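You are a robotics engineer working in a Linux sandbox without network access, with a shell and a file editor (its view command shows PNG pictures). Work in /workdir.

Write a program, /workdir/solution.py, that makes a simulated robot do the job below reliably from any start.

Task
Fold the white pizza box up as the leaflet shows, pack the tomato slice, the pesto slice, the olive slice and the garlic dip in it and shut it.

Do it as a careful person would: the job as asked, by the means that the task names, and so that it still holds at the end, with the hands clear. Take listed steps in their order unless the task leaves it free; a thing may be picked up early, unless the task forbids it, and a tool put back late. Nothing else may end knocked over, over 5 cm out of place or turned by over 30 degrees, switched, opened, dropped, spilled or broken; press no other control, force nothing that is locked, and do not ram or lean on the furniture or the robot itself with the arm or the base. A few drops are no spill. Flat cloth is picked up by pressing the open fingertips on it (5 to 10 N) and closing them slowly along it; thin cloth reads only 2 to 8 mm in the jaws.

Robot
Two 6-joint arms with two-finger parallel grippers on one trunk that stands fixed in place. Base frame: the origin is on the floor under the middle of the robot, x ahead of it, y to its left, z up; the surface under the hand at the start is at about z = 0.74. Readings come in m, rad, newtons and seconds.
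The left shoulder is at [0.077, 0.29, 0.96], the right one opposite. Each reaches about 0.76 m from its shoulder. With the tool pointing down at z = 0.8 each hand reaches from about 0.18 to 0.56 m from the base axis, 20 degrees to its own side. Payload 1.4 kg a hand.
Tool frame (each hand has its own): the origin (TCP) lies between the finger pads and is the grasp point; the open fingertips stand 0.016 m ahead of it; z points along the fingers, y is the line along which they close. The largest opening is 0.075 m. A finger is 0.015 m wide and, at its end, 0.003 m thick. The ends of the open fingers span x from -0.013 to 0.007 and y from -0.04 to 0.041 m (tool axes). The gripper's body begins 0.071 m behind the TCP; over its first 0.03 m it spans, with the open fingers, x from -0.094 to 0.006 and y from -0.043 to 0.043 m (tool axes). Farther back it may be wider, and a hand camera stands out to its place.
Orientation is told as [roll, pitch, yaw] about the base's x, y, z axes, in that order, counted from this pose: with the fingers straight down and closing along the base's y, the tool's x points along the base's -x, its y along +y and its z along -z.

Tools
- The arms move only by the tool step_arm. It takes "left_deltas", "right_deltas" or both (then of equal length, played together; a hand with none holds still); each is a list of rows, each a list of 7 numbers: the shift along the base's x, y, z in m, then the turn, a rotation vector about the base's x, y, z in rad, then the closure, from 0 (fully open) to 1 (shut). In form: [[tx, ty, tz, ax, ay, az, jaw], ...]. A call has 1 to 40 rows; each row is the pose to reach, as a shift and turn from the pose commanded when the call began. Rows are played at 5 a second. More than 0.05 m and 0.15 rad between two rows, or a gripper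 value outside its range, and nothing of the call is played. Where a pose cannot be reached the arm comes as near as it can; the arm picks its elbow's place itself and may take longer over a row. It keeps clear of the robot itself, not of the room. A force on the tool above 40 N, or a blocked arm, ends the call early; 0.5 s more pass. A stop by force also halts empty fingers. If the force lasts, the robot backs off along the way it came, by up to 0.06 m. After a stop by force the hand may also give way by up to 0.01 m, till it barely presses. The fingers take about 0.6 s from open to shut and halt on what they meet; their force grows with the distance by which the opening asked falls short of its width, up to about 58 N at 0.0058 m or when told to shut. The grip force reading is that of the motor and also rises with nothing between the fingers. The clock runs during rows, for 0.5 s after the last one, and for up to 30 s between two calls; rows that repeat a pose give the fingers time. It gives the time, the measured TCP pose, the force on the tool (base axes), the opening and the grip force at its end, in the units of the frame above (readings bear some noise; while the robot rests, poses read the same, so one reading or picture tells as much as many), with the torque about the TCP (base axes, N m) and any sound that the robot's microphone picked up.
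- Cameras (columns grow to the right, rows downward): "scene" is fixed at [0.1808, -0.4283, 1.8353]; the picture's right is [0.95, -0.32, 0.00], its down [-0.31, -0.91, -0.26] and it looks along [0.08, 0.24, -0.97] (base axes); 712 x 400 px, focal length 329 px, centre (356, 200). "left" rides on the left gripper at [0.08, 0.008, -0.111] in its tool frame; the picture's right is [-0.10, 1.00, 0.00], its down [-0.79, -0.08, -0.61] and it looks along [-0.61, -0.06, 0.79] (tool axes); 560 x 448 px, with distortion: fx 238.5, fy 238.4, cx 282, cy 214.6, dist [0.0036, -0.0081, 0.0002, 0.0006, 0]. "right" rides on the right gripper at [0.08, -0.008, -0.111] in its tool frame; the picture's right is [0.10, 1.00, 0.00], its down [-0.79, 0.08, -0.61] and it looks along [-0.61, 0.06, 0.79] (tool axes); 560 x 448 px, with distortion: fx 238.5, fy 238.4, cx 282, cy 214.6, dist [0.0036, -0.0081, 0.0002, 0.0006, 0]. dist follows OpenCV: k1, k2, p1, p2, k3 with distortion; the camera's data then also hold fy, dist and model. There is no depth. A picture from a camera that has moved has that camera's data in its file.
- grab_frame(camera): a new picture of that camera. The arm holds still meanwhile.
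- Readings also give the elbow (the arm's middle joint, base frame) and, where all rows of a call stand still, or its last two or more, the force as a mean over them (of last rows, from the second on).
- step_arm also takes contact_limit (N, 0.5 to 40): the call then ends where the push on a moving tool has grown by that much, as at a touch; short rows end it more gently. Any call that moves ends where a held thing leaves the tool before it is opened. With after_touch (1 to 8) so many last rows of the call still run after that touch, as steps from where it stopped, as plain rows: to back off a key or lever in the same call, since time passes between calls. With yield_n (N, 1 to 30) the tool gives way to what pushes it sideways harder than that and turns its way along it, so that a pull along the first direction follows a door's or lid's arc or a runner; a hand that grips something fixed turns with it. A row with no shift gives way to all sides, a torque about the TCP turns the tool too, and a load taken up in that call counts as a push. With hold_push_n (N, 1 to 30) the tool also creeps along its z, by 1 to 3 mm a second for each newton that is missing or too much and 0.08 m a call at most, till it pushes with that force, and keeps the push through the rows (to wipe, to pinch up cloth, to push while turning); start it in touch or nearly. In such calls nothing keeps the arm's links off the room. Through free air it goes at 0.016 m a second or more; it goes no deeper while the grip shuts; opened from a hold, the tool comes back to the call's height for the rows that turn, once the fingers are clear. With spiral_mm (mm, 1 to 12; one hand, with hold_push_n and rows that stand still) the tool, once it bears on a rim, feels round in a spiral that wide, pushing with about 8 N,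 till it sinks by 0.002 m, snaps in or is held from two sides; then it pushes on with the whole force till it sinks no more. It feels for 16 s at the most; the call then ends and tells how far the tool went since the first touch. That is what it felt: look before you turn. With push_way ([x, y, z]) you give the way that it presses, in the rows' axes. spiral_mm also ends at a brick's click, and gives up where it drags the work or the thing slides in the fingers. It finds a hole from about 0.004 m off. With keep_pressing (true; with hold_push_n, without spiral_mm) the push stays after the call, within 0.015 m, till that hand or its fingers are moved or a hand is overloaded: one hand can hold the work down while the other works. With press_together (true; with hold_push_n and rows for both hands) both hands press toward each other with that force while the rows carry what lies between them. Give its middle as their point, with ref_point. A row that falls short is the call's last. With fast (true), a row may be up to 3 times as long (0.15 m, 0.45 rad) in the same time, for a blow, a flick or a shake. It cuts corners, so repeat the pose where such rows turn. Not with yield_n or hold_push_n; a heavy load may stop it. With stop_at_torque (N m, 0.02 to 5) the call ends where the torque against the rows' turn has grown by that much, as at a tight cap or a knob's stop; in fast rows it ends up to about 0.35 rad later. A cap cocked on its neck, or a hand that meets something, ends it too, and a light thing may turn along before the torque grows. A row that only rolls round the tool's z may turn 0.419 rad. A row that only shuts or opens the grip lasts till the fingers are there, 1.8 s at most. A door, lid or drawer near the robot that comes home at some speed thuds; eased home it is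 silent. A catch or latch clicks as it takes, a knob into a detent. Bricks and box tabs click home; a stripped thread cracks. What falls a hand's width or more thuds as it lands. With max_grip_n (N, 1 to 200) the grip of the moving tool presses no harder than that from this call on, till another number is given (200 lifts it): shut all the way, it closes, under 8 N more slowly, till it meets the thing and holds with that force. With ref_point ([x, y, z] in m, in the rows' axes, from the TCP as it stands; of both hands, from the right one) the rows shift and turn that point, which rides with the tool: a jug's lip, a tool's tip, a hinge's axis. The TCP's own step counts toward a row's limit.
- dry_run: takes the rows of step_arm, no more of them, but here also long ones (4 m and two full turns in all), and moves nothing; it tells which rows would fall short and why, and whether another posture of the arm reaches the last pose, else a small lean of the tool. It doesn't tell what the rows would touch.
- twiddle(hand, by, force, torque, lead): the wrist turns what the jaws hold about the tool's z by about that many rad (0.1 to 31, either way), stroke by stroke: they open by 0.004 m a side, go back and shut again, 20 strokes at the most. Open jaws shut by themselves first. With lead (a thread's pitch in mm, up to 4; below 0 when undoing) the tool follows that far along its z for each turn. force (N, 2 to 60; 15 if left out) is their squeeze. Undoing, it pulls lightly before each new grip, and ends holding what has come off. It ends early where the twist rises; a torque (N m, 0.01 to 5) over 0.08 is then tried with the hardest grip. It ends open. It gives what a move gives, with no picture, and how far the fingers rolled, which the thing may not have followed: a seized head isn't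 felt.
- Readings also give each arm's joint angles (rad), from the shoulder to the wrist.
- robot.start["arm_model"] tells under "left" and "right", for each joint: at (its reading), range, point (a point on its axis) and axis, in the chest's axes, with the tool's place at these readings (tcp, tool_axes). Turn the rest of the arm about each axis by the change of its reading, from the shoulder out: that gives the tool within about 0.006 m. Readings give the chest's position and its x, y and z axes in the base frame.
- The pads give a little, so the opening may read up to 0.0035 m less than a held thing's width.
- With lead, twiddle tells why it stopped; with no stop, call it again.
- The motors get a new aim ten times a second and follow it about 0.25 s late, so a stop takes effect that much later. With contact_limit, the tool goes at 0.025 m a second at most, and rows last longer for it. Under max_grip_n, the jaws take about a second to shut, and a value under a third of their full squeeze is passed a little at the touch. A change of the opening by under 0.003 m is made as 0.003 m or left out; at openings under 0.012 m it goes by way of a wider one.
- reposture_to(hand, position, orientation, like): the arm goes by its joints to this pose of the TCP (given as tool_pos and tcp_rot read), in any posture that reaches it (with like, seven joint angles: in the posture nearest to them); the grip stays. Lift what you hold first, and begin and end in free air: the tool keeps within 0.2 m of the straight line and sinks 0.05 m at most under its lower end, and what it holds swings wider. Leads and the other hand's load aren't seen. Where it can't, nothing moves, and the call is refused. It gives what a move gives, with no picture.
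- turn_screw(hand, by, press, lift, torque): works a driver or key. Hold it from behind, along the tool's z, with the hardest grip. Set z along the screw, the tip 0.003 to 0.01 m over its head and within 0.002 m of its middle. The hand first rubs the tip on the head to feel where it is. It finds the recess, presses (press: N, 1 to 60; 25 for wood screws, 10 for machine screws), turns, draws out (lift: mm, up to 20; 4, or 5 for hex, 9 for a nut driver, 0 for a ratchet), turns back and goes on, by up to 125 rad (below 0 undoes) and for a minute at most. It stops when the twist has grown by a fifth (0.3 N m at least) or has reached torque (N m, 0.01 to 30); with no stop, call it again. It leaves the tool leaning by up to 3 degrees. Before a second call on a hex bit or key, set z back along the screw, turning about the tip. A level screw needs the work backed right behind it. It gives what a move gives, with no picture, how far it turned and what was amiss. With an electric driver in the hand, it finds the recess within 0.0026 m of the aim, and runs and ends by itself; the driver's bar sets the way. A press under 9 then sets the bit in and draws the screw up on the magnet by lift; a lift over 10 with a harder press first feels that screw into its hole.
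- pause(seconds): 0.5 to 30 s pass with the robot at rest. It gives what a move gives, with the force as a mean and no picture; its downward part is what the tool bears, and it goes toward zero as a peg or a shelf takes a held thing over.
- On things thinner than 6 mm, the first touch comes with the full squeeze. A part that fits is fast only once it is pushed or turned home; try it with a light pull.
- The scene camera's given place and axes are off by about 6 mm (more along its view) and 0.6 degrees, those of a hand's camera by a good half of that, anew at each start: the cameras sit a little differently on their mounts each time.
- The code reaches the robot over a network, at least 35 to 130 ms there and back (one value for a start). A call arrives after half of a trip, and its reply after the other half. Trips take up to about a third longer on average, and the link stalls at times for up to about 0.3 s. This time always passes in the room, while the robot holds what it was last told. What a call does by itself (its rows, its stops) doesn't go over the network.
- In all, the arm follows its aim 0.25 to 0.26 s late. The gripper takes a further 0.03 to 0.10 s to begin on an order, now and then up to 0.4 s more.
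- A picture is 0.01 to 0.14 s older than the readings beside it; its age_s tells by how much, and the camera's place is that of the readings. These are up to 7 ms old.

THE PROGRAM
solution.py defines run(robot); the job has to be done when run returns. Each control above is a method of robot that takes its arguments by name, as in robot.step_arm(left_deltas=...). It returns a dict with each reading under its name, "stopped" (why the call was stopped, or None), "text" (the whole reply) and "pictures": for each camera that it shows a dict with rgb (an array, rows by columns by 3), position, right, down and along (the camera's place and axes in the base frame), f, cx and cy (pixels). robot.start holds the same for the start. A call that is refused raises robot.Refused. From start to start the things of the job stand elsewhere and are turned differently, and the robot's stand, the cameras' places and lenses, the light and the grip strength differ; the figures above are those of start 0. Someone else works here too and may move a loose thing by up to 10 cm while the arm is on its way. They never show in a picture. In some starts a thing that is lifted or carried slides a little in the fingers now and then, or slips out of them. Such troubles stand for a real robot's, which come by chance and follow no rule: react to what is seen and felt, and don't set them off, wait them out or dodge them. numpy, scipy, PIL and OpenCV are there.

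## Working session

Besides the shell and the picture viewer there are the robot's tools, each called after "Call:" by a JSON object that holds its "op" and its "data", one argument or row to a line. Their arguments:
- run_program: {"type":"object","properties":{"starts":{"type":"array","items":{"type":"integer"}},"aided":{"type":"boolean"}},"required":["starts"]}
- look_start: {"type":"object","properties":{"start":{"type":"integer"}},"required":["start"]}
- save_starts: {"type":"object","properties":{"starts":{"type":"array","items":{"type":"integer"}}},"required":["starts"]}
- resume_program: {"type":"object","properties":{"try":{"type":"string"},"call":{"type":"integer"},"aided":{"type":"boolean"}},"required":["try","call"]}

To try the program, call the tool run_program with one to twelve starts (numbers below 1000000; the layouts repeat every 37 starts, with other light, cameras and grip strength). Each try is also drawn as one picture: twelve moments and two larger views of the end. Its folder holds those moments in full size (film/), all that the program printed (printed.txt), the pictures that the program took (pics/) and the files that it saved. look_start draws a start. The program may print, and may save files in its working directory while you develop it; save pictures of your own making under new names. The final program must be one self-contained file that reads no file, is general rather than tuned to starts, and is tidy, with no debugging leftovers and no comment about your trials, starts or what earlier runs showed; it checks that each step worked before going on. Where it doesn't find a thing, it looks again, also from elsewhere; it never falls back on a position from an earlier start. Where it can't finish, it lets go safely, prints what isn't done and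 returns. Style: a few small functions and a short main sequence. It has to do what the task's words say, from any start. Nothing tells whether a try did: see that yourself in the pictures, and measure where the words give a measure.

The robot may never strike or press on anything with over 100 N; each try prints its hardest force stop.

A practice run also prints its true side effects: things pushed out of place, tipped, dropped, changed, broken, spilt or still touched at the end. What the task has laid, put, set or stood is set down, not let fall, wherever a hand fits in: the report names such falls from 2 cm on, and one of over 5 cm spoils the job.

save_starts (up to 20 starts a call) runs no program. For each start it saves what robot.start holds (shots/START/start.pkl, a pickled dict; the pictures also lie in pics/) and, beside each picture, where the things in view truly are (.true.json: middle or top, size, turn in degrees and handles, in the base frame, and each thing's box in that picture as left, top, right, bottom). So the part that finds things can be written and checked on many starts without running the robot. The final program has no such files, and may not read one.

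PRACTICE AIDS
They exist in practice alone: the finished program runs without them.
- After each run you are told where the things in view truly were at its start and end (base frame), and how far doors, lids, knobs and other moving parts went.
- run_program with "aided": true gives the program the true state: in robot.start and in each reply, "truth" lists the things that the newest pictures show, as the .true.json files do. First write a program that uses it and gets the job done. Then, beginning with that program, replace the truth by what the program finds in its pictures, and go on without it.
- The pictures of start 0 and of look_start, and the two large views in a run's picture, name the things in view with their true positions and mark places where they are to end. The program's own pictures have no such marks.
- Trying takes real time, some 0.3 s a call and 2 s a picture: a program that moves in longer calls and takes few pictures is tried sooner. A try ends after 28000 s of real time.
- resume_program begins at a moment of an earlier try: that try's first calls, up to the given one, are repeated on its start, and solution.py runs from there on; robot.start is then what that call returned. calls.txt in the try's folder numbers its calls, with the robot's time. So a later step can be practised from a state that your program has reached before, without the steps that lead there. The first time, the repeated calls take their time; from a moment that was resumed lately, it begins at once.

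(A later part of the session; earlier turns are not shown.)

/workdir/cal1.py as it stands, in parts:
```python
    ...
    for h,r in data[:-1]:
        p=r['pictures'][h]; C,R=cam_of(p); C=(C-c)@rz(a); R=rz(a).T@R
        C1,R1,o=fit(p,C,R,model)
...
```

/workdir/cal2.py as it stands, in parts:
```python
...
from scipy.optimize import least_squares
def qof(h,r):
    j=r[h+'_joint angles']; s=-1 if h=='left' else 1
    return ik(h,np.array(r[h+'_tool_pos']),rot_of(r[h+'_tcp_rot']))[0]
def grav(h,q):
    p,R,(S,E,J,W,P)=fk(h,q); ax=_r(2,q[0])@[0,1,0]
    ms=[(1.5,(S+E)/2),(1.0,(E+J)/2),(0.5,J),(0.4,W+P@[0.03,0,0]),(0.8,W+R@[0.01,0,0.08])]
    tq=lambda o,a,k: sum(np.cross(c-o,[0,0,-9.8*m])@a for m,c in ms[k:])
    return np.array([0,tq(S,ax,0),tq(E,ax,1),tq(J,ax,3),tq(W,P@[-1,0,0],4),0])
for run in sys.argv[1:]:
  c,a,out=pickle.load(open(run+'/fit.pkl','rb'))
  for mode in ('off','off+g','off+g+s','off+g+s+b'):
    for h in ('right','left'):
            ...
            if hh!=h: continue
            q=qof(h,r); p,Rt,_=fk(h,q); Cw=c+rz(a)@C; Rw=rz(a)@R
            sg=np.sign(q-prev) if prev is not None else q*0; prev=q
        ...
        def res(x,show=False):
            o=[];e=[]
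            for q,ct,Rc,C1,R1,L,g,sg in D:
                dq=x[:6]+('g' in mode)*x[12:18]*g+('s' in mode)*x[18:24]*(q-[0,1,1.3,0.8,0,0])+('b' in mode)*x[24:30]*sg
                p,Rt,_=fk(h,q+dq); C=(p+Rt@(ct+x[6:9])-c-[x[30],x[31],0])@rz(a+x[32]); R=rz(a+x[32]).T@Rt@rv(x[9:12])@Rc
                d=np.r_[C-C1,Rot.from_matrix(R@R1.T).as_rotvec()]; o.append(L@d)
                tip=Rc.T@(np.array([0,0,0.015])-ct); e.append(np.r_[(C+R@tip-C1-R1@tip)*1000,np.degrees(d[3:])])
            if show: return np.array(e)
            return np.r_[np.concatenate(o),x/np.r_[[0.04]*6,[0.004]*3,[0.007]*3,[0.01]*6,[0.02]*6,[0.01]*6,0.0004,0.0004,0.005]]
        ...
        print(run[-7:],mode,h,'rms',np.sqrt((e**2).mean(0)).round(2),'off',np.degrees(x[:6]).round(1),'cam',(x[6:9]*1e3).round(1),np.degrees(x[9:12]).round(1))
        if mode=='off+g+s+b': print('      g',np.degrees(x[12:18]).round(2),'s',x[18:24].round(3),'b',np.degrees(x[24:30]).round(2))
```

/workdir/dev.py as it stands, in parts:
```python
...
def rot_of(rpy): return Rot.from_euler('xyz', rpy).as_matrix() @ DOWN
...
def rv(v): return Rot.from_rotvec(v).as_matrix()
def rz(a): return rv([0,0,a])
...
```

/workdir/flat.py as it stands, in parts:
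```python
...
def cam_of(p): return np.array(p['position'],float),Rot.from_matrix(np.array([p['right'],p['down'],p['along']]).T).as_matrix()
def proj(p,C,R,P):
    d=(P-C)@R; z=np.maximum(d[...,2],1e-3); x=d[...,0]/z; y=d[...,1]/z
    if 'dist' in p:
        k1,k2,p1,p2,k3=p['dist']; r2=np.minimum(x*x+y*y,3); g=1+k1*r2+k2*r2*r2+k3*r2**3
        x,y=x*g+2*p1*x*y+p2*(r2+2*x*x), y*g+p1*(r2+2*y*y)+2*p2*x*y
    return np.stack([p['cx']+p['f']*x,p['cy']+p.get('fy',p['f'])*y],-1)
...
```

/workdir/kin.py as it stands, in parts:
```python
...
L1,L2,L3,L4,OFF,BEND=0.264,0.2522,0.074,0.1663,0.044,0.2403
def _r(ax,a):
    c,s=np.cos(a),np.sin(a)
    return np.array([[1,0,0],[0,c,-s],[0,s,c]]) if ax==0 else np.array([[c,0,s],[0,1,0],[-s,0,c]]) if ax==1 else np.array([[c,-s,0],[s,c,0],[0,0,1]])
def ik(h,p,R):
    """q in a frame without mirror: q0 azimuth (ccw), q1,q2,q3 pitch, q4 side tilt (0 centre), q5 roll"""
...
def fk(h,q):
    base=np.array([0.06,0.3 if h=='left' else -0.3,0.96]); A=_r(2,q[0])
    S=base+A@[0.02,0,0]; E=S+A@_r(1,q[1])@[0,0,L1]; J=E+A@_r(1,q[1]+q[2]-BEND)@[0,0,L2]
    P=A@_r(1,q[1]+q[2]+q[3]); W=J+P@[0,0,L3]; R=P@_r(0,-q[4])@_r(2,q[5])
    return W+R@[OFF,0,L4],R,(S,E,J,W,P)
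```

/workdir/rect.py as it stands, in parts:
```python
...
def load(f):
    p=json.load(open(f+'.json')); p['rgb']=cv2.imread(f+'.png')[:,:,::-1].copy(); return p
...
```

```bash
cd /workdir; python3 - <<'EOF'
from flat import *; from dev import *
for h in ('left','right'):
    cs=[];Rs=[]
    for s in range(20):
        d=pickle.load(open(f'shots/{s}/start.pkl','rb')); C,R=cam_of(d['pictures'][h]); p=np.array(d[h+'_tool_pos']); Rt=rot_of(d[h+'_tcp_rot'])
        cs.append(Rt.T@(C-p)); Rs.append(Rot.from_matrix(Rt.T@R).as_rotvec())
    print(h,np.mean(cs,0),np.std(cs,0),np.mean(Rs,0),np.std(Rs,0)); print(np.array(cs[:4]))
s=open('cal2.py').read()
s=s.replace("def qof(h,r):\n    j=r[h+'_joint angles']; s=-1 if h=='left' else 1\n    return ik(h,np.array(r[h+'_tool_pos']),rot_of(r[h+'_tcp_rot']))[0]","""from flat import cam_of
def qof(h,Cw,Rw):
    C,R=cam_of(start['pictures'][h]); p=np.array(start[h+'_tool_pos']); Rt=rot_of(start[h+'_tcp_rot'])
    R1=Rw@R.T@Rt
    return ik(h,Cw-R1@Rt.T@(C-p),R1)[0]""")
s=s.replace("q=qof(h,r); p,Rt,_=fk(h,q); Cw=c+rz(a)@C; Rw=rz(a)@R","Cw=c+rz(a)@C; Rw=rz(a)@R; q=qof(h,Cw,Rw); p,Rt,_=fk(h,q)")
s=s.replace("  for mode in","  start=pickle.load(open(run+'/calib.pkl','rb'))[2]\n  for mode in")
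open('cal2.py','w').write(s)
EOF
python3 cal2.py runs/012_start3 runs/012_start16
```

```text
left [ 0.0804  0.008  -0.1114] [0.0007 0.0008 0.0001] [-0.4963 -0.5475  1.6019] [0.0011 0.0013 0.0012]
[[ 0.0793  0.008  -0.1111]
 [ 0.0807  0.0071 -0.1113]
 [ 0.0814  0.008  -0.1116]
 [ 0.0815  0.0076 -0.1114]]
right [ 0.0804 -0.0078 -0.1118] [0.0003 0.0003 0.0004] [-0.5335 -0.4841  1.4159] [0.0012 0.0013 0.0012]
[[ 0.0799 -0.0079 -0.112 ]
 [ 0.0806 -0.0081 -0.1116]
 [ 0.0807 -0.0078 -0.1118]
 [ 0.0807 -0.008  -0.1121]]
_start3 off right rms [2.14 1.72 2.13 0.88 0.69 0.34] off [-0.7 -0.2  0.9 -0.8  0.9  1.3] cam [ 0.7  1.1 -3.5] [ 0.2 -0.2  0. ]
_start3 off left rms [1.52 1.71 1.94 0.2  0.45 0.25] off [ 0.6  0.2  1.4 -2.  -1.1 -0.8] cam [ 5.  -2.4 -4.2] [ 0.2 -0.2  0. ]
_start3 off+g right rms [2.01 1.75 2.01 0.88 0.65 0.36] off [-0.6 -0.4  0.5 -0.7  0.8  1.3] cam [ 0.5  0.9 -2.6] [ 0.2 -0.3  0. ]
_start3 off+g left rms [1.3  1.5  1.79 0.15 0.39 0.27] off [ 0.6 -1.   1.2 -2.  -1.1 -0.8] cam [ 4.8 -2.2 -2.6] [ 0.3 -0.2  0. ]
_start3 off+g+s right rms [1.94 1.69 1.99 0.89 0.63 0.36] off [-0.6 -0.5  1.  -0.8  0.8  1.3] cam [ 0.7  0.9 -3.3] [ 0.2 -0.3  0. ]
_start3 off+g+s left rms [1.23 1.38 1.84 0.15 0.37 0.28] off [ 0.7 -0.2  2.1 -2.2 -1.  -0.8] cam [ 4.8 -2.1 -2.5] [ 0.4 -0.2  0. ]
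_start3 off+g+s+b right rms [2.03 1.71 1.93 0.9  0.61 0.36] off [-0.6 -0.9  0.7 -0.9  0.8  1.3] cam [ 0.7  1.1 -3.6] [ 0.2 -0.3  0. ]
      g [ 0.    0.07  0.03  0.72 -0.04 -0.  ] s [-0.004 -0.01  -0.002  0.002  0.006 -0.001] b [ 0.08 -0.15 -0.1   0.04  0.16 -0.1 ]
_start3 off+g+s+b left rms [1.24 1.16 1.8  0.17 0.3  0.25] off [ 0.9  0.2  1.5 -2.2 -1.  -0.8] cam [ 5.  -2.  -2.5] [ 0.4 -0.2  0. ]
      g [-0.   -0.05  0.11  0.49  0.23  0.  ] s [ 0.007  0.006 -0.013 -0.015  0.002 -0.003] b [-0.08 -0.04  0.09  0.13 -0.08  0.09]
start16 off right rms [2.11 1.38 1.45 0.66 0.66 0.29] off [ 0.3  0.4  0.3 -0.7 -0.2 -2.7] cam [  5.7   1.  -11.2] [-0.4 -0.3 -0.1]
start16 off left rms [1.67 1.36 2.06 0.43 0.37 0.25] off [-0.1  0.9 -0.1 -0.5  0.4  1.8] cam [ 1.5 -0.3 -4. ] [ 0.  -0.   0.1]
start16 off+g right rms [2.02 1.31 1.38 0.69 0.68 0.28] off [ 0.3 -0.3 -0.2 -0.6 -0.3 -2.6] cam [  5.6   0.6 -10. ] [-0.4 -0.3 -0.1]
start16 off+g left rms [1.12 1.28 2.01 0.34 0.35 0.26] off [-0.   0.8 -1.8 -0.5  0.4  1.9] cam [ 1.  -0.4 -2.5] [ 0.1 -0.1  0.1]
start16 off+g+s right rms [2.   1.29 1.33 0.68 0.68 0.27] off [ 0.3 -0.8  0.2 -0.6 -0.3 -2.7] cam [  5.5   0.6 -10.2] [-0.4 -0.3 -0.1]
start16 off+g+s left rms [1.07 1.33 1.99 0.34 0.35 0.25] off [ 0.2 -0.9 -1.5 -0.3  0.4  1.9] cam [ 1.2 -0.4 -1.9] [ 0.1 -0.1  0.1]
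start16 off+g+s+b right rms [2.05 1.22 1.35 0.68 0.68 0.28] off [ 0.3 -0.8  0.2 -0.6 -0.3 -2.6] cam [  5.4   0.6 -10. ] [-0.4 -0.3 -0.1]
      g [ 0.    0.09  0.02  0.74 -0.1   0.  ] s [ 0.001 -0.006  0.001  0.005 -0.003  0.   ] b [-0.08  0.   -0.02  0.05  0.01 -0.02]
start16 off+g+s+b left rms [1.1  1.1  1.85 0.31 0.31 0.23] off [ 0.3 -0.2 -2.  -0.3  0.4  2. ] cam [ 1.3 -0.4 -1.8] [ 0.1 -0.1  0.1]
      g [ 0.    0.07  0.35  0.36  0.24 -0.  ] s [ 0.006 -0.004 -0.    -0.007  0.005 -0.001] b [-0.08 -0.05  0.13  0.04 -0.01  0.01]
```

```bash
cd /workdir; python3 - <<'EOF'
s=open('cal2.py').read()
s=s.replace("('s' in mode)*x[18:24]*(q-[0,1,1.3,0.8,0,0])","('s' in mode)*x[18:24]*np.tanh(g/float(sys.argv[1]))").replace("sys.argv[1:]","sys.argv[2:]").replace("('off','off+g','off+g+s','off+g+s+b')","('off+g+s+b',)").replace("'s',x[18:24].round(3)","'s',np.degrees(x[18:24]).round(2)")
s+="""
        if len(sys.argv)==3:
            for k in np.argsort([d[6][3] for d in D]): print(D[k][0].round(2),D[k][6][3:5].round(2),D[k][7],e[k].round(1))
"""
open('cal3.py','w').write(s)
EOF
python3 cal3.py 0.05 runs/012_start3 runs/012_start16; python3 cal3.py 0.05 runs/012_start3 | head -24
```

```text
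_start3 off+g+s+b right rms [2.07 1.73 1.96 0.89 0.64 0.37] off [-0.6 -0.2  0.2 -0.8  0.8  1.3] cam [ 0.5  1.1 -3. ] [ 0.3 -0.3  0. ]
      g [-0.    0.02  0.14  0.68 -0.69 -0.  ] s [ 0.   -0.06  0.05 -0.04  0.08 -0.  ] b [-0.   -0.14 -0.1   0.04  0.17 -0.12]
_start3 off+g+s+b left rms [1.33 1.26 1.72 0.15 0.34 0.26] off [ 0.6 -0.8  0.8 -2.  -1.1 -0.8] cam [ 4.8 -2.2 -2.9] [ 0.3 -0.2  0. ]
      g [-0.    0.08  0.11  1.04  0.37  0.  ] s [ 0.   -0.2   0.19 -0.07 -0.04 -0.  ] b [-0.05 -0.05  0.05  0.12 -0.07  0.07]
start16 off+g+s+b right rms [2.02 1.18 1.38 0.68 0.68 0.28] off [ 0.3 -0.2 -0.1 -0.6 -0.3 -2.6] cam [  5.4   0.6 -10. ] [-0.4 -0.3 -0.1]
      g [ 0.    0.04  0.1   0.58 -0.19  0.  ] s [-0.   -0.04 -0.03 -0.03  0.11  0.  ] b [-0.06 -0.   -0.02  0.07  0.02 -0.01]
start16 off+g+s+b left rms [1.16 1.08 1.85 0.3  0.3  0.26] off [-0.   0.3 -1.6 -0.4  0.4  2. ] cam [ 1.1 -0.4 -2.6] [ 0.1 -0.1  0.1]
      g [ 0.    0.03  0.34  0.49 -0.34  0.  ] s [ 0.    0.08 -0.37  0.06  0.08  0.  ] b [-0.06 -0.06  0.14  0.03  0.   -0.03]
_start3 off+g+s+b right rms [2.07 1.73 1.96 0.89 0.64 0.37] off [-0.6 -0.2  0.2 -0.8  0.8  1.3] cam [ 0.5  1.1 -3. ] [ 0.3 -0.3  0. ]
      g [-0.    0.02  0.14  0.68 -0.69 -0.  ] s [ 0.   -0.06  0.05 -0.04  0.08 -0.  ] b [-0.   -0.14 -0.1   0.04  0.17 -0.12]
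[ 0.24  0.56  1.94  0.81 -0.03  0.69] [-0.43 -0.03] [-1.  1. -1.  1.  1.  1.] [-0.2  1.5  1.3  0.3  0.2  0.3]
[-0.96  0.26  1.96  1.02  0.2   0.56] [-0.33 -0.16] [-1.  1. -1.  1.  1.  1.] [-2.6  2.3  1.9 -2.   0.3 -0.2]
[-0.64  0.97  1.22  1.03  0.46  0.36] [-0.3 -0.3] [-1.  1. -1.  1. -1. -1.] [ 0.   0.3 -0.5 -2.   1.5 -0.4]
[ 0.23  0.82  1.18  1.21 -0.47  0.06] [-0.29  0.28] [ 0.  0.  0.  0. -0.  0.] [ 0.6 -2.3 -0.7  0.4  0.3  0.8]
[ 0.36  0.64  1.73  0.8   0.31 -1.52] [-0.16 -0.12] [ 1. -1.  1. -1. -1. -1.] [ 0.   0.9 -0.4  0.4  0.2  0. ]
[-0.35  0.44  1.85  0.81  0.45 -0.46] [-0.12 -0.24] [-1.  1. -1.  1.  1. -1.] [ 1.7 -1.1 -2.8  0.2  0.2  0.6]
[-0.35  0.54  1.66  0.83 -0.08  0.18] [-0.03  0.04] [-1.  1. -1.  1.  1. -1.] [ 1.7  1.8 -1.5 -1.5  0.9 -0.5]
[-0.38 -0.18  2.7   0.48  0.55  1.15] [ 0.04 -0.38] [-1. -1.  1.  1.  1. -1.] [ 1.7 -0.9  0.8 -0.3  0.4  0. ]
[ 0.3  -0.41  2.54  0.88 -0.32 -1.26] [0.05 0.26] [-1. -1.  1.  1. -1. -1.] [-2.9 -1.3 -3.7 -0.5 -0.7 -0.2]
[0.42 0.57 1.76 0.64 0.3  1.08] [ 0.09 -0.25] [ 1.  1. -1.  1.  1. -1.] [-0.6  2.8  3.3  0.6  0.3 -0.2]
[-0.44  0.09  2.11  0.79  0.27 -1.49] [ 0.1  -0.09] [-1.  1. -1. -1.  1. -1.] [-2.8  0.2 -0.9 -0.6 -0.   0.2]
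[-0.06  0.12  1.96  0.82 -0.01 -0.81] [0.19 0.06] [ 1.  1. -1.  1. -1.  1.] [ 1.2 -2.6 -1.3 -0.5  0.9  0.2]
[ 0.65  0.57  1.39  0.88 -0.13  0.46] [0.26 0.05] [ 1.  1. -1.  1. -1.  1.] [ 5.3 -1.4  1.7  1.   1.1  0.5]
[ 0.52 -0.07  2.32  0.58 -0.01 -0.24] [0.27 0.02] [ 1. -1.  1. -1. -1.  1.] [ 1.2 -1.4  1.8  0.5  0.7  0.4]
[ 0.68  0.37  1.94  0.53 -0.25 -1.41] [0.31 0.22] [ 1. -1.  1. -1. -1. -1.] [-0.4  0.   1.   0.6  0.2  0. ]
[ 0.87 -0.18  2.39  0.59 -0.36 -0.89] [0.34 0.26] [ 1. -1.  1. -1. -1. -1.] [ 1.6 -0.8  0.9  0.6  0.5 -0.1]
[ 0.72  0.42  2.11  0.24 -0.05  0.09] [0.35 0.03] [ 1.  1. -1.  1. -1. -1.] [-0.7  1.7  2.5  0.8  0.2 -0.1]
[-0.08  0.3   2.11  0.34 -0.56  0.37] [0.37 0.28] [ 1.  1.  1. -1. -1. -1.] [ 2.7 -1.4 -0.6 -1.5  0.3 -0.7]
[ 0.06  0.34  2.33 -0.04  0.05  1.19] [ 0.59 -0.09] [-1. -1.  1. -1.  1.  1.] [ 3.1 -3.3 -3.7 -0.5  0.1 -0.3]
[-0.18  0.4   2.29 -0.16  0.55  0.6 ] [ 0.64 -0.3 ] [-1. -1.  1. -1.  1. -1.] [ 0.8 -1.3  0.2  0.2  1.3  0.5]
[ 0.74  0.21  2.28  0.07 -0.03  0.32] [ 0.66 -0.  ] [ 1. -1.  1. -1.  1.  1.] [-3.   2.2  2.7  0.8  0.4 -0. ]
[ 0.46  0.18  2.65 -0.37 -0.04  1.38] [ 0.85 -0.04] [-1. -1.  1. -1.  1.  1.] [-1.1  1.9  2.2  0.2  0.4 -0.1]
```

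```bash
cd /workdir; cat > cal4.py <<'EOF'
exec(open('cal2.py').read().split('for run in')[0])
from kin import L1,L2,L3,L4,OFF,BEND
def fk2(h,q,e,t):
    P=np.array([0.06,0.3 if h=='left' else -0.3,0.96])+t[0]; A=rv(e[0])@_r(2,q[0])
    P=P+A@([0.02,0,0]+t[1]); A=A@rv(e[1])@_r(1,q[1])
    P=P+A@([0,0,L1]+t[2]); A=A@rv(e[2])@_r(1,q[2]-BEND)
    P=P+A@([0,0,L2]+t[3]); A=A@rv(e[3])@_r(1,q[3]+BEND)
    P=P+A@([0,0,L3]+t[4]); A=A@rv(e[4])@_r(0,-q[4])@rv(e[5])@_r(2,q[5])
    return P+A@[OFF,0,L4],A
for run in sys.argv[1:]:
  c,a,out=pickle.load(open(run+'/fit.pkl','rb'));  start=pickle.load(open(run+'/calib.pkl','rb'))[2]
  for mode in ('base','axes','axes+t','axes+t+sin','sin'):
    for h in ('right','left'):
        D=[]
        for hh,r,C,R,C1,R1,A,good in out:
            if hh!=h: continue
            Cw=c+rz(a)@C; Rw=rz(a)@R; q=qof(h,Cw,Rw); p,Rt,_=fk(h,q)
            if good>0.75: D.append((q,Rt.T@(Cw-p),Rt.T@Rw,C1,R1,np.linalg.cholesky(np.linalg.inv(np.linalg.inv(A)+np.diag([3e-7]*3+[3e-6]*3))).T,grav(h,q)))
        S=np.r_[[0.04]*6,[0.004]*3,[0.007]*3,[0.01]*6,0.0004,0.0004,0.005,[0.02*('sin'!=mode)]*3,[0.01*('axes' in mode)]*15,[0.003*('+t' in mode)]*15,[0.02*('sin' in mode)]*12]
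        def res(y,show=False):
            o=[];e=[];x=y*S
            for q,ct,Rc,C1,R1,L,g in D:
                p,Rt=fk2(h,q+x[:6]+x[12:18]*g+x[54:60]*np.sin(q)+x[60:66]*np.cos(q),x[21:39].reshape(6,3),x[39:54].reshape(5,3)); C=(p+Rt@(ct+x[6:9])-c-[x[18],x[19],0])@rz(a+x[20]); R=rz(a+x[20]).T@Rt@rv(x[9:12])@Rc
                d=np.r_[C-C1,Rot.from_matrix(R@R1.T).as_rotvec()]; o.append(L@d)
                tip=Rc.T@(np.array([0,0,0.015])-ct); e.append(np.r_[(C+R@tip-C1-R1@tip)*1000,np.degrees(d[3:])])
            if show: return np.array(e)
            return np.r_[np.concatenate(o),y]
        s=least_squares(res,np.zeros(66),loss='soft_l1',f_scale=2,max_nfev=12); x=s.x*S; e=res(s.x,1)
        print(run[-7:],mode,h,round(s.cost),'rms',np.sqrt((e**2).mean(0)).round(2),'off',np.degrees(x[:6]).round(1),'cam',(x[6:9]*1e3).round(1),'g',np.degrees(x[12:18]).round(2))
        if mode=='axes+t': print('      ',np.degrees(x[21:39]).reshape(6,3).round(1).tolist(),(x[39:54]*1e3).reshape(5,3).round(1).tolist())
EOF
python3 cal4.py runs/012_start3 runs/012_start16
```

```text
_start3 base right 87 rms [1.99 1.51 1.31 0.38 0.53 0.32] off [-0.5  1.3  0.4 -0.7  1.2  1.6] cam [-0.1  0.3 -2.1] g [-0.    0.02  0.06  0.51  1.03 -0.  ]
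_start3 base left 92 rms [0.96 1.21 0.92 0.11 0.26 0.13] off [ 0.3 -0.5  0.9 -1.8 -2.  -1.3] cam [ 5.1 -1.2 -2. ] g [0.   0.05 0.06 0.58 0.37 0.  ]
_start3 axes right 85 rms [2.01 1.49 1.3  0.39 0.52 0.32] off [-0.5  1.3  0.3 -0.3  1.   1.5] cam [-0.1  0.4 -2.2] g [-0.    0.01  0.06  0.51  1.03  0.  ]
_start3 axes left 86 rms [0.95 1.04 0.93 0.11 0.27 0.14] off [ 0.3 -0.3  0.9 -0.9 -1.8 -1.2] cam [ 5.  -1.2 -2.5] g [ 0.    0.05  0.04  0.6   0.49 -0.  ]
_start3 axes+t right 79 rms [1.94 1.51 1.34 0.37 0.53 0.33] off [-0.4  0.8  0.2 -0.3  1.   1.5] cam [-0.2  0.6 -3.5] g [-0.    0.03  0.09  0.49  0.73  0.  ]
       [[-0.2, -1.8, -0.1], [-0.0, 0.0, -0.0], [0.1, 0.0, 0.0], [0.0, -0.0, 0.0], [-0.1, -0.0, -0.0], [-0.1, 0.0, 0.1]] [[0.1, 0.2, -0.4], [-1.4, -0.1, -0.4], [0.2, -0.1, -0.6], [0.2, -0.1, 1.9], [-0.0, -0.1, 1.0]]
_start3 axes+t left 68 rms [0.93 0.88 0.85 0.1  0.26 0.13] off [ 0.5  0.3  0.1 -1.3 -1.8 -1.2] cam [ 4.9 -1.  -2. ] g [ 0.    0.03  0.07  0.48  0.57 -0.  ]
       [[0.6, -1.1, 0.1], [0.0, 0.0, 0.0], [-0.1, 0.0, -0.0], [0.1, -0.1, 0.1], [0.1, -0.0, -0.0], [0.1, 0.0, -0.1]] [[-0.8, 2.7, -1.1], [-2.7, -0.5, -1.1], [0.1, -0.5, 0.3], [0.5, -0.5, 0.0], [-0.8, -0.5, -1.6]]
_start3 axes+t+sin right 71 rms [1.82 1.44 1.33 0.38 0.52 0.31] off [-0.6  1.   1.  -1.1  1.2  1.4] cam [-0.1  0.7 -2.7] g [-0.   -0.04 -0.02  0.61  0.09 -0.  ]
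_start3 axes+t+sin left 65 rms [0.91 0.86 0.82 0.1  0.26 0.13] off [ 0.1  0.4  0.1 -1.5 -2.4 -1.2] cam [ 4.9 -1.  -1.6] g [0.   0.03 0.12 0.42 0.15 0.  ]
_start3 sin right 250 rms [2.06 1.78 2.04 0.84 0.71 0.34] off [-0.3 -1.5  2.6 -2.   3.7  1.2] cam [ 0.8  1.  -4.3] g [-0.   -0.02 -0.11  1.16  0.04 -0.  ]
_start3 sin left 169 rms [1.29 1.24 1.76 0.15 0.38 0.25] off [ 0.3 -2.3  3.2 -2.2 -2.  -1. ] cam [ 4.7 -2.  -1.6] g [ 0.    0.06 -0.08  0.71  0.27 -0.  ]
start16 base right 93 rms [2.06 1.15 1.14 0.34 0.6  0.27] off [ 0.3  1.  -0.1 -0.7  0.  -2.5] cam [ 5.1  0.3 -9.4] g [-0.    0.03  0.1   0.44  0.94 -0.  ]
start16 base left 87 rms [0.94 0.99 0.77 0.35 0.32 0.16] off [-0.1  1.  -0.2 -0.6 -0.4  1.4] cam [ 0.8  0.5 -2.6] g [0.   0.01 0.08 0.55 0.55 0.  ]
start16 axes right 90 rms [2.02 1.18 1.1  0.34 0.58 0.26] off [ 0.2  1.1 -0.2 -0.3 -0.1 -2.4] cam [ 5.2  0.3 -9.7] g [0.   0.03 0.1  0.4  0.89 0.  ]
start16 axes left 80 rms [0.96 0.98 0.71 0.35 0.29 0.15] off [-0.3  0.9 -0.2 -1.2 -0.4  1.5] cam [ 0.8  0.9 -2.4] g [-0.    0.01  0.12  0.53  0.53 -0.  ]
start16 axes+t right 87 rms [2.02 1.23 1.07 0.34 0.59 0.26] off [ 0.1  0.7 -0.4 -0.4 -0.1 -2.4] cam [  5.1   0.4 -10.6] g [-0.    0.04  0.12  0.36  0.68 -0.  ]
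       [[-0.0, -1.3, 0.0], [-0.1, 0.0, 0.0], [0.1, -0.0, 0.0], [0.0, -0.0, 0.0], [0.0, -0.0, -0.1], [0.0, 0.1, -0.1]] [[-0.1, 1.4, -0.8], [-2.1, -0.0, -0.7], [0.4, -0.0, 0.0], [0.0, -0.0, 1.2], [-0.1, -0.0, 0.5]]
start16 axes+t left 75 rms [0.86 0.99 0.7  0.35 0.26 0.14] off [ 0.2  0.8 -0.3 -0.4 -0.5  1.5] cam [ 0.8  0.8 -1.7] g [-0.   -0.    0.11  0.41  0.49 -0.  ]
       [[0.3, -1.2, 0.1], [-0.1, 0.0, 0.0], [0.2, -0.0, 0.2], [0.1, -0.0, -0.0], [0.0, 0.0, -0.1], [0.0, 0.1, 0.1]] [[-1.1, -0.7, -2.0], [0.2, -0.8, -2.0], [0.4, -0.8, 1.3], [0.1, -0.8, -0.7], [-0.7, -0.8, -2.2]]
start16 axes+t+sin right 80 rms [1.97 1.25 0.97 0.36 0.57 0.29] off [ 0.   0.9  0.4 -1.2 -0.  -2.5] cam [  5.1   0.5 -10.4] g [ 0.   -0.01 -0.07  0.81  0.15 -0.  ]
start16 axes+t+sin left 70 rms [0.83 0.99 0.69 0.35 0.28 0.12] off [ 0.4  0.5 -0.4 -0.7 -1.3  1.6] cam [ 0.7  0.9 -1.4] g [ 0.   -0.03  0.18  0.07  0.09  0.  ]
start16 sin right 190 rms [2.16 1.28 1.36 0.64 0.77 0.28] off [ 0.5 -1.2  1.3 -1.6  0.7 -2.8] cam [  5.4   0.8 -10.9] g [-0.    0.04 -0.05  0.99 -0.04  0.  ]
start16 sin left 175 rms [1.   1.29 1.83 0.34 0.39 0.23] off [ 0.5 -2.9 -0.3 -1.  -1.8  1.8] cam [ 0.9 -0.5 -1.3] g [ 0.    0.15  0.22  0.43 -0.17 -0.  ]
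```

```bash
cd /workdir
python3 - <<'EOF'
import pickle,cv2,numpy as np
o=[]
for h in ('right','left'):
  for run in ('012_start3','012_start16'):
    c,a,start,data=pickle.load(open(f'runs/{run}/calib.pkl','rb'))
    ims=np.array([r['pictures'][h]['rgb'] for hh,r in data if hh==h]).astype(float)
    m=np.percentile(ims,85,axis=0).astype(np.uint8)
    o.append(cv2.resize(m[150:330,80:480,::-1],None,fx=2,fy=2,interpolation=cv2.INTER_CUBIC))
    print(start[h+'_finger_gap'])
cv2.imwrite('v/a.png',np.vstack([np.hstack(o[:2]),np.hstack(o[2:])]))
EOF
```

```text
0.0749
0.075
0.0749
0.075
```

View /workdir/v/a.png

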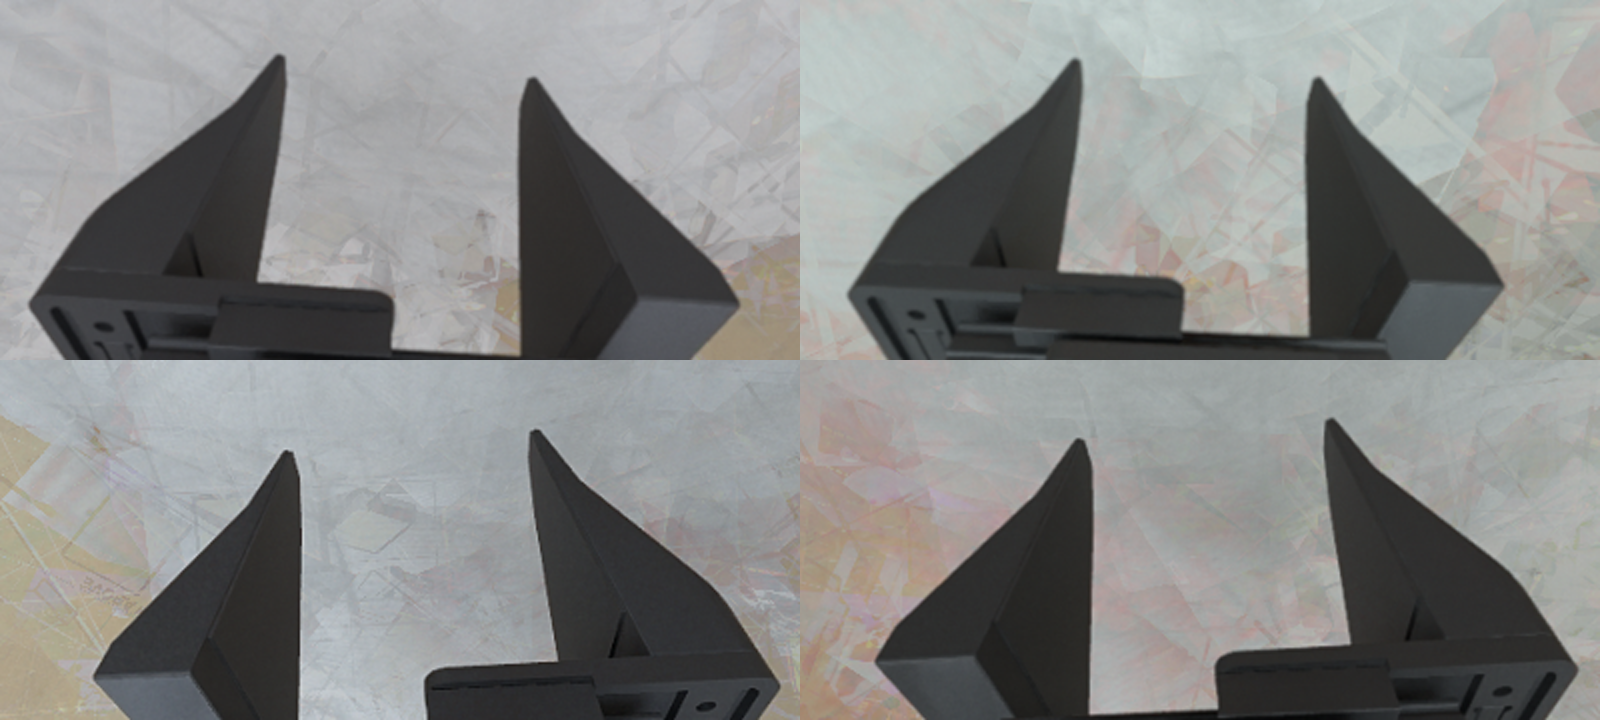

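```bash
cd /workdir; cat > mount.py <<'EOF'
from flat import *; from dev import *
MOUNT={'left':(np.array([0.0804,0.008,-0.1115]),rv([-0.4963,-0.5475,1.6019])),'right':(np.array([0.0804,-0.008,-0.1115]),rv([-0.5335,-0.4841,1.4159]))}
def fit_mount(p,h,segs,ranges=(22,12,6,3,2)):
    C0,R0=MOUNT[h]; C,R=C0,R0
    G=cv2.GaussianBlur(np.log(p['rgb'].astype(np.float32).max(2)+20),(0,0),0.7)
    P=[];T=[];sg=[];ids=[]
    for s in (1,-1):
        for i,(a,b) in enumerate(segs):
            a=np.array(a)*[1,s,1]/1000;b=np.array(b)*[1,s,1]/1000
            for t in np.linspace(0.1,0.9,9) if np.linalg.norm(b-a)>0.005 else [0.4,0.5,0.6]: P.append(a+(b-a)*t); T.append((b-a)*1e-3); sg.append(s); ids.append(i+t)
    P=np.array(P);T=np.array(T);sg=np.array(sg)
    for rg in ranges:
        uv=proj(p,C,R,P); t=proj(p,C,R,P+T)-uv; n=np.stack([t[:,1],-t[:,0]],1)*sg[:,None]; n/=np.linalg.norm(n,axis=1)[:,None]
        s=np.arange(-rg-1,rg+1.1,0.25); S=uv[:,None]+n[:,None]*s[None,:,None]; b=map_coordinates(G,[S[...,1],S[...,0]],order=1)
        if rg<4: b=np.exp(b)/np.exp(b[:,:1])
        g=(b[:,8:]-b[:,:-8])*(1-0.3*abs(s[4:-4])/rg); k=g.argmax(1); ok=g.max(1)>0.12; tgt=uv+n*s[4:-4][k][:,None]
        for it in range(5):
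            u0=proj(p,C,R,P); r=np.sum((tgt-u0)*n,1); J=np.zeros((len(P),6))
            for j in range(6):
                e=np.zeros(6); e[j]=1e-5; J[:,j]=np.sum((proj(p,C+e[:3],rv(e[3:])@R,P)-u0)*n,1)/1e-5
            c=max(0.5,rg/(2+2*it)); w=ok/(1+(r/c)**2)/c**2/2
            L=np.diag([0.004**-2]*3+[0.004**-2]*3); x0=np.r_[C0-C,Rot.from_matrix(R0@R.T).as_rotvec()]
            x=np.linalg.solve(J.T@(J*w[:,None])+L,J.T@(w*r)+L@x0); C=C+x[:3]; R=rv(x[3:])@R
    return C,R,dict(r=r,ok=ok,tgt=tgt,n=n,ids=np.array(ids),sg=sg,P=P)
def segs_of(V): return [(V[i],V[i+1]) for i in range(len(V)-1)]
if __name__=='__main__':
    from scipy.optimize import least_squares
    p=pickle.load(open('shots/3/start.pkl','rb'))['pictures']['right']; C,R=MOUNT['right']; C=C+[0,0.0004,-0.0025]
    def back(u,v,ax,val):
        d=R@np.array([(u/2+80-.25-p['cx'])/p['f'],(v/2+150-.25-p['cy'])/p['f'],1]); return (C+d*(val/1000-C[ax])/d[ax])*1000
    V=[back(521,340,1,39.5),back(518,125,1,37.7),back(528,79,0,5),back(537,79,0,5),back(575,133,0,5),back(720,268,0,5),back(740,304,0,5),back(705,345,0,5)]
    V=np.array(V); print(V.round(1))
    pics=[(h,pickle.load(open(f'shots/{s}/start.pkl','rb'))['pictures'][h]) for s in range(20) for h in ('left','right')]
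    for it in range(4):
        F=[fit_mount(p,h,segs_of(V)) for h,p in pics]
        D=np.array([np.r_[(f[0]-MOUNT[h][0])*1000,np.degrees(Rot.from_matrix(f[1]@MOUNT[h][1].T).as_rotvec())] for f,(h,p) in zip(F,pics)])
        print('mean',D.mean(0).round(2),'sd',D.std(0).round(2),'good',np.array([(abs(f[2]['r'])<0.7).mean() for f in F]).round(1))
        m=D.mean(0); m[3:]=0
        def res(x):
            W=V+x.reshape(-1,3); o=[]
            for f,(h,p) in zip(F,pics):
                i=f[2]['ids'].astype(int); t=(f[2]['ids']-i)[:,None]; P=(W[i]*(1-t)+W[i+1]*t)/1000; P[:,1]*=f[2]['sg']
                o.append(np.sum((proj(p,f[0]-m[:3]/1000,f[1],P)-f[2]['tgt'])*f[2]['n'],1)*f[2]['ok'])
            return np.r_[np.concatenate(o),x*0.7]
        V=V+least_squares(res,np.zeros(V.size),loss='cauchy',f_scale=0.6).x.reshape(-1,3)
    print(V.round(1).tolist()); print(D[[6,7,32,33]].round(1))
EOF
python3 mount.py
```

```text
[[-50.2  39.5 -41. ]
 [ -8.3  37.7   8.2]
 [  5.   38.9  14.9]
 [  5.   41.9  15.4]
 [  5.   46.4 -11.8]
 [  5.   64.5 -54.2]
 [  5.   64.  -62.4]
 [  5.   52.6 -71.1]]
mean [ 0.93  0.66 -1.65 -0.   -0.08 -0.01] sd [2.87 1.72 3.32 0.12 0.07 0.18] good [0.6 0.6 0.6 0.6 0.7 0.6 0.6 0.6 0.7 0.6 0.6 0.6 0.5 0.6 0.7 0.6 0.6 0.6 0.6 0.6 0.7 0.6 0.6 0.6 0.7 0.6 0.7 0.6 0.5 0.7 0.6 0.6 0.7 0.7 0.7 0.7 0.7 0.6 0.7
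 0.6]
mean [ 0.05  0.67  0.47 -0.03  0.03  0.02] sd [2.85 1.7  3.46 0.3  0.06 0.08] good [0.7 0.7 0.6 0.6 0.7 0.7 0.7 0.7 0.8 0.7 0.5 0.6 0.7 0.6 0.7 0.6 0.6 0.7 0.6 0.7 0.7 0.7 0.7 0.7 0.8 0.7 0.7 0.6 0.6 0.7 0.7 0.6 0.7 0.7 0.7 0.7 0.7 0.6 0.7
 0.7]
mean [ 0.26  0.54  0.53 -0.04  0.02 -0.01] sd [2.89 1.68 3.41 0.32 0.08 0.08] good [0.8 0.7 0.7 0.7 0.7 0.7 0.7 0.7 0.8 0.7 0.5 0.7 0.7 0.7 0.6 0.7 0.5 0.6 0.6 0.7 0.7 0.7 0.8 0.7 0.7 0.7 0.7 0.7 0.6 0.7 0.6 0.7 0.7 0.7 0.7 0.7 0.7 0.7 0.7
 0.7]
mean [ 0.15  0.56  0.26 -0.05  0.05 -0.01] sd [2.85 1.77 3.21 0.32 0.09 0.09] good [0.8 0.8 0.7 0.7 0.7 0.7 0.7 0.8 0.7 0.7 0.4 0.7 0.7 0.7 0.4 0.7 0.6 0.7 0.7 0.8 0.7 0.7 0.7 0.7 0.7 0.7 0.7 0.7 0.6 0.7 0.6 0.7 0.8 0.4 0.7 0.8 0.8 0.7 0.8
 0.7]
[[145.8, 34.4, 259.9], [-11.0, 39.4, 19.2], [1.4, 38.8, 21.5], [3.0, 42.7, 21.1], [-1.5, 50.4, -2.2], [-1.8, 68.4, -44.1], [6.0, 62.8, -62.3], [-6.1, 54.1, -68.0]]
[[ 5.7 -0.4 -1.8  0.3 -0.  -0. ]
 [ 0.1 -1.  -1.7 -0.2 -0.  -0.1]
 [ 1.1  1.3 -2.6  0.4  0.1 -0.1]
 [ 3.1  1.9 -1.9 -0.1  0.   0.2]]
```

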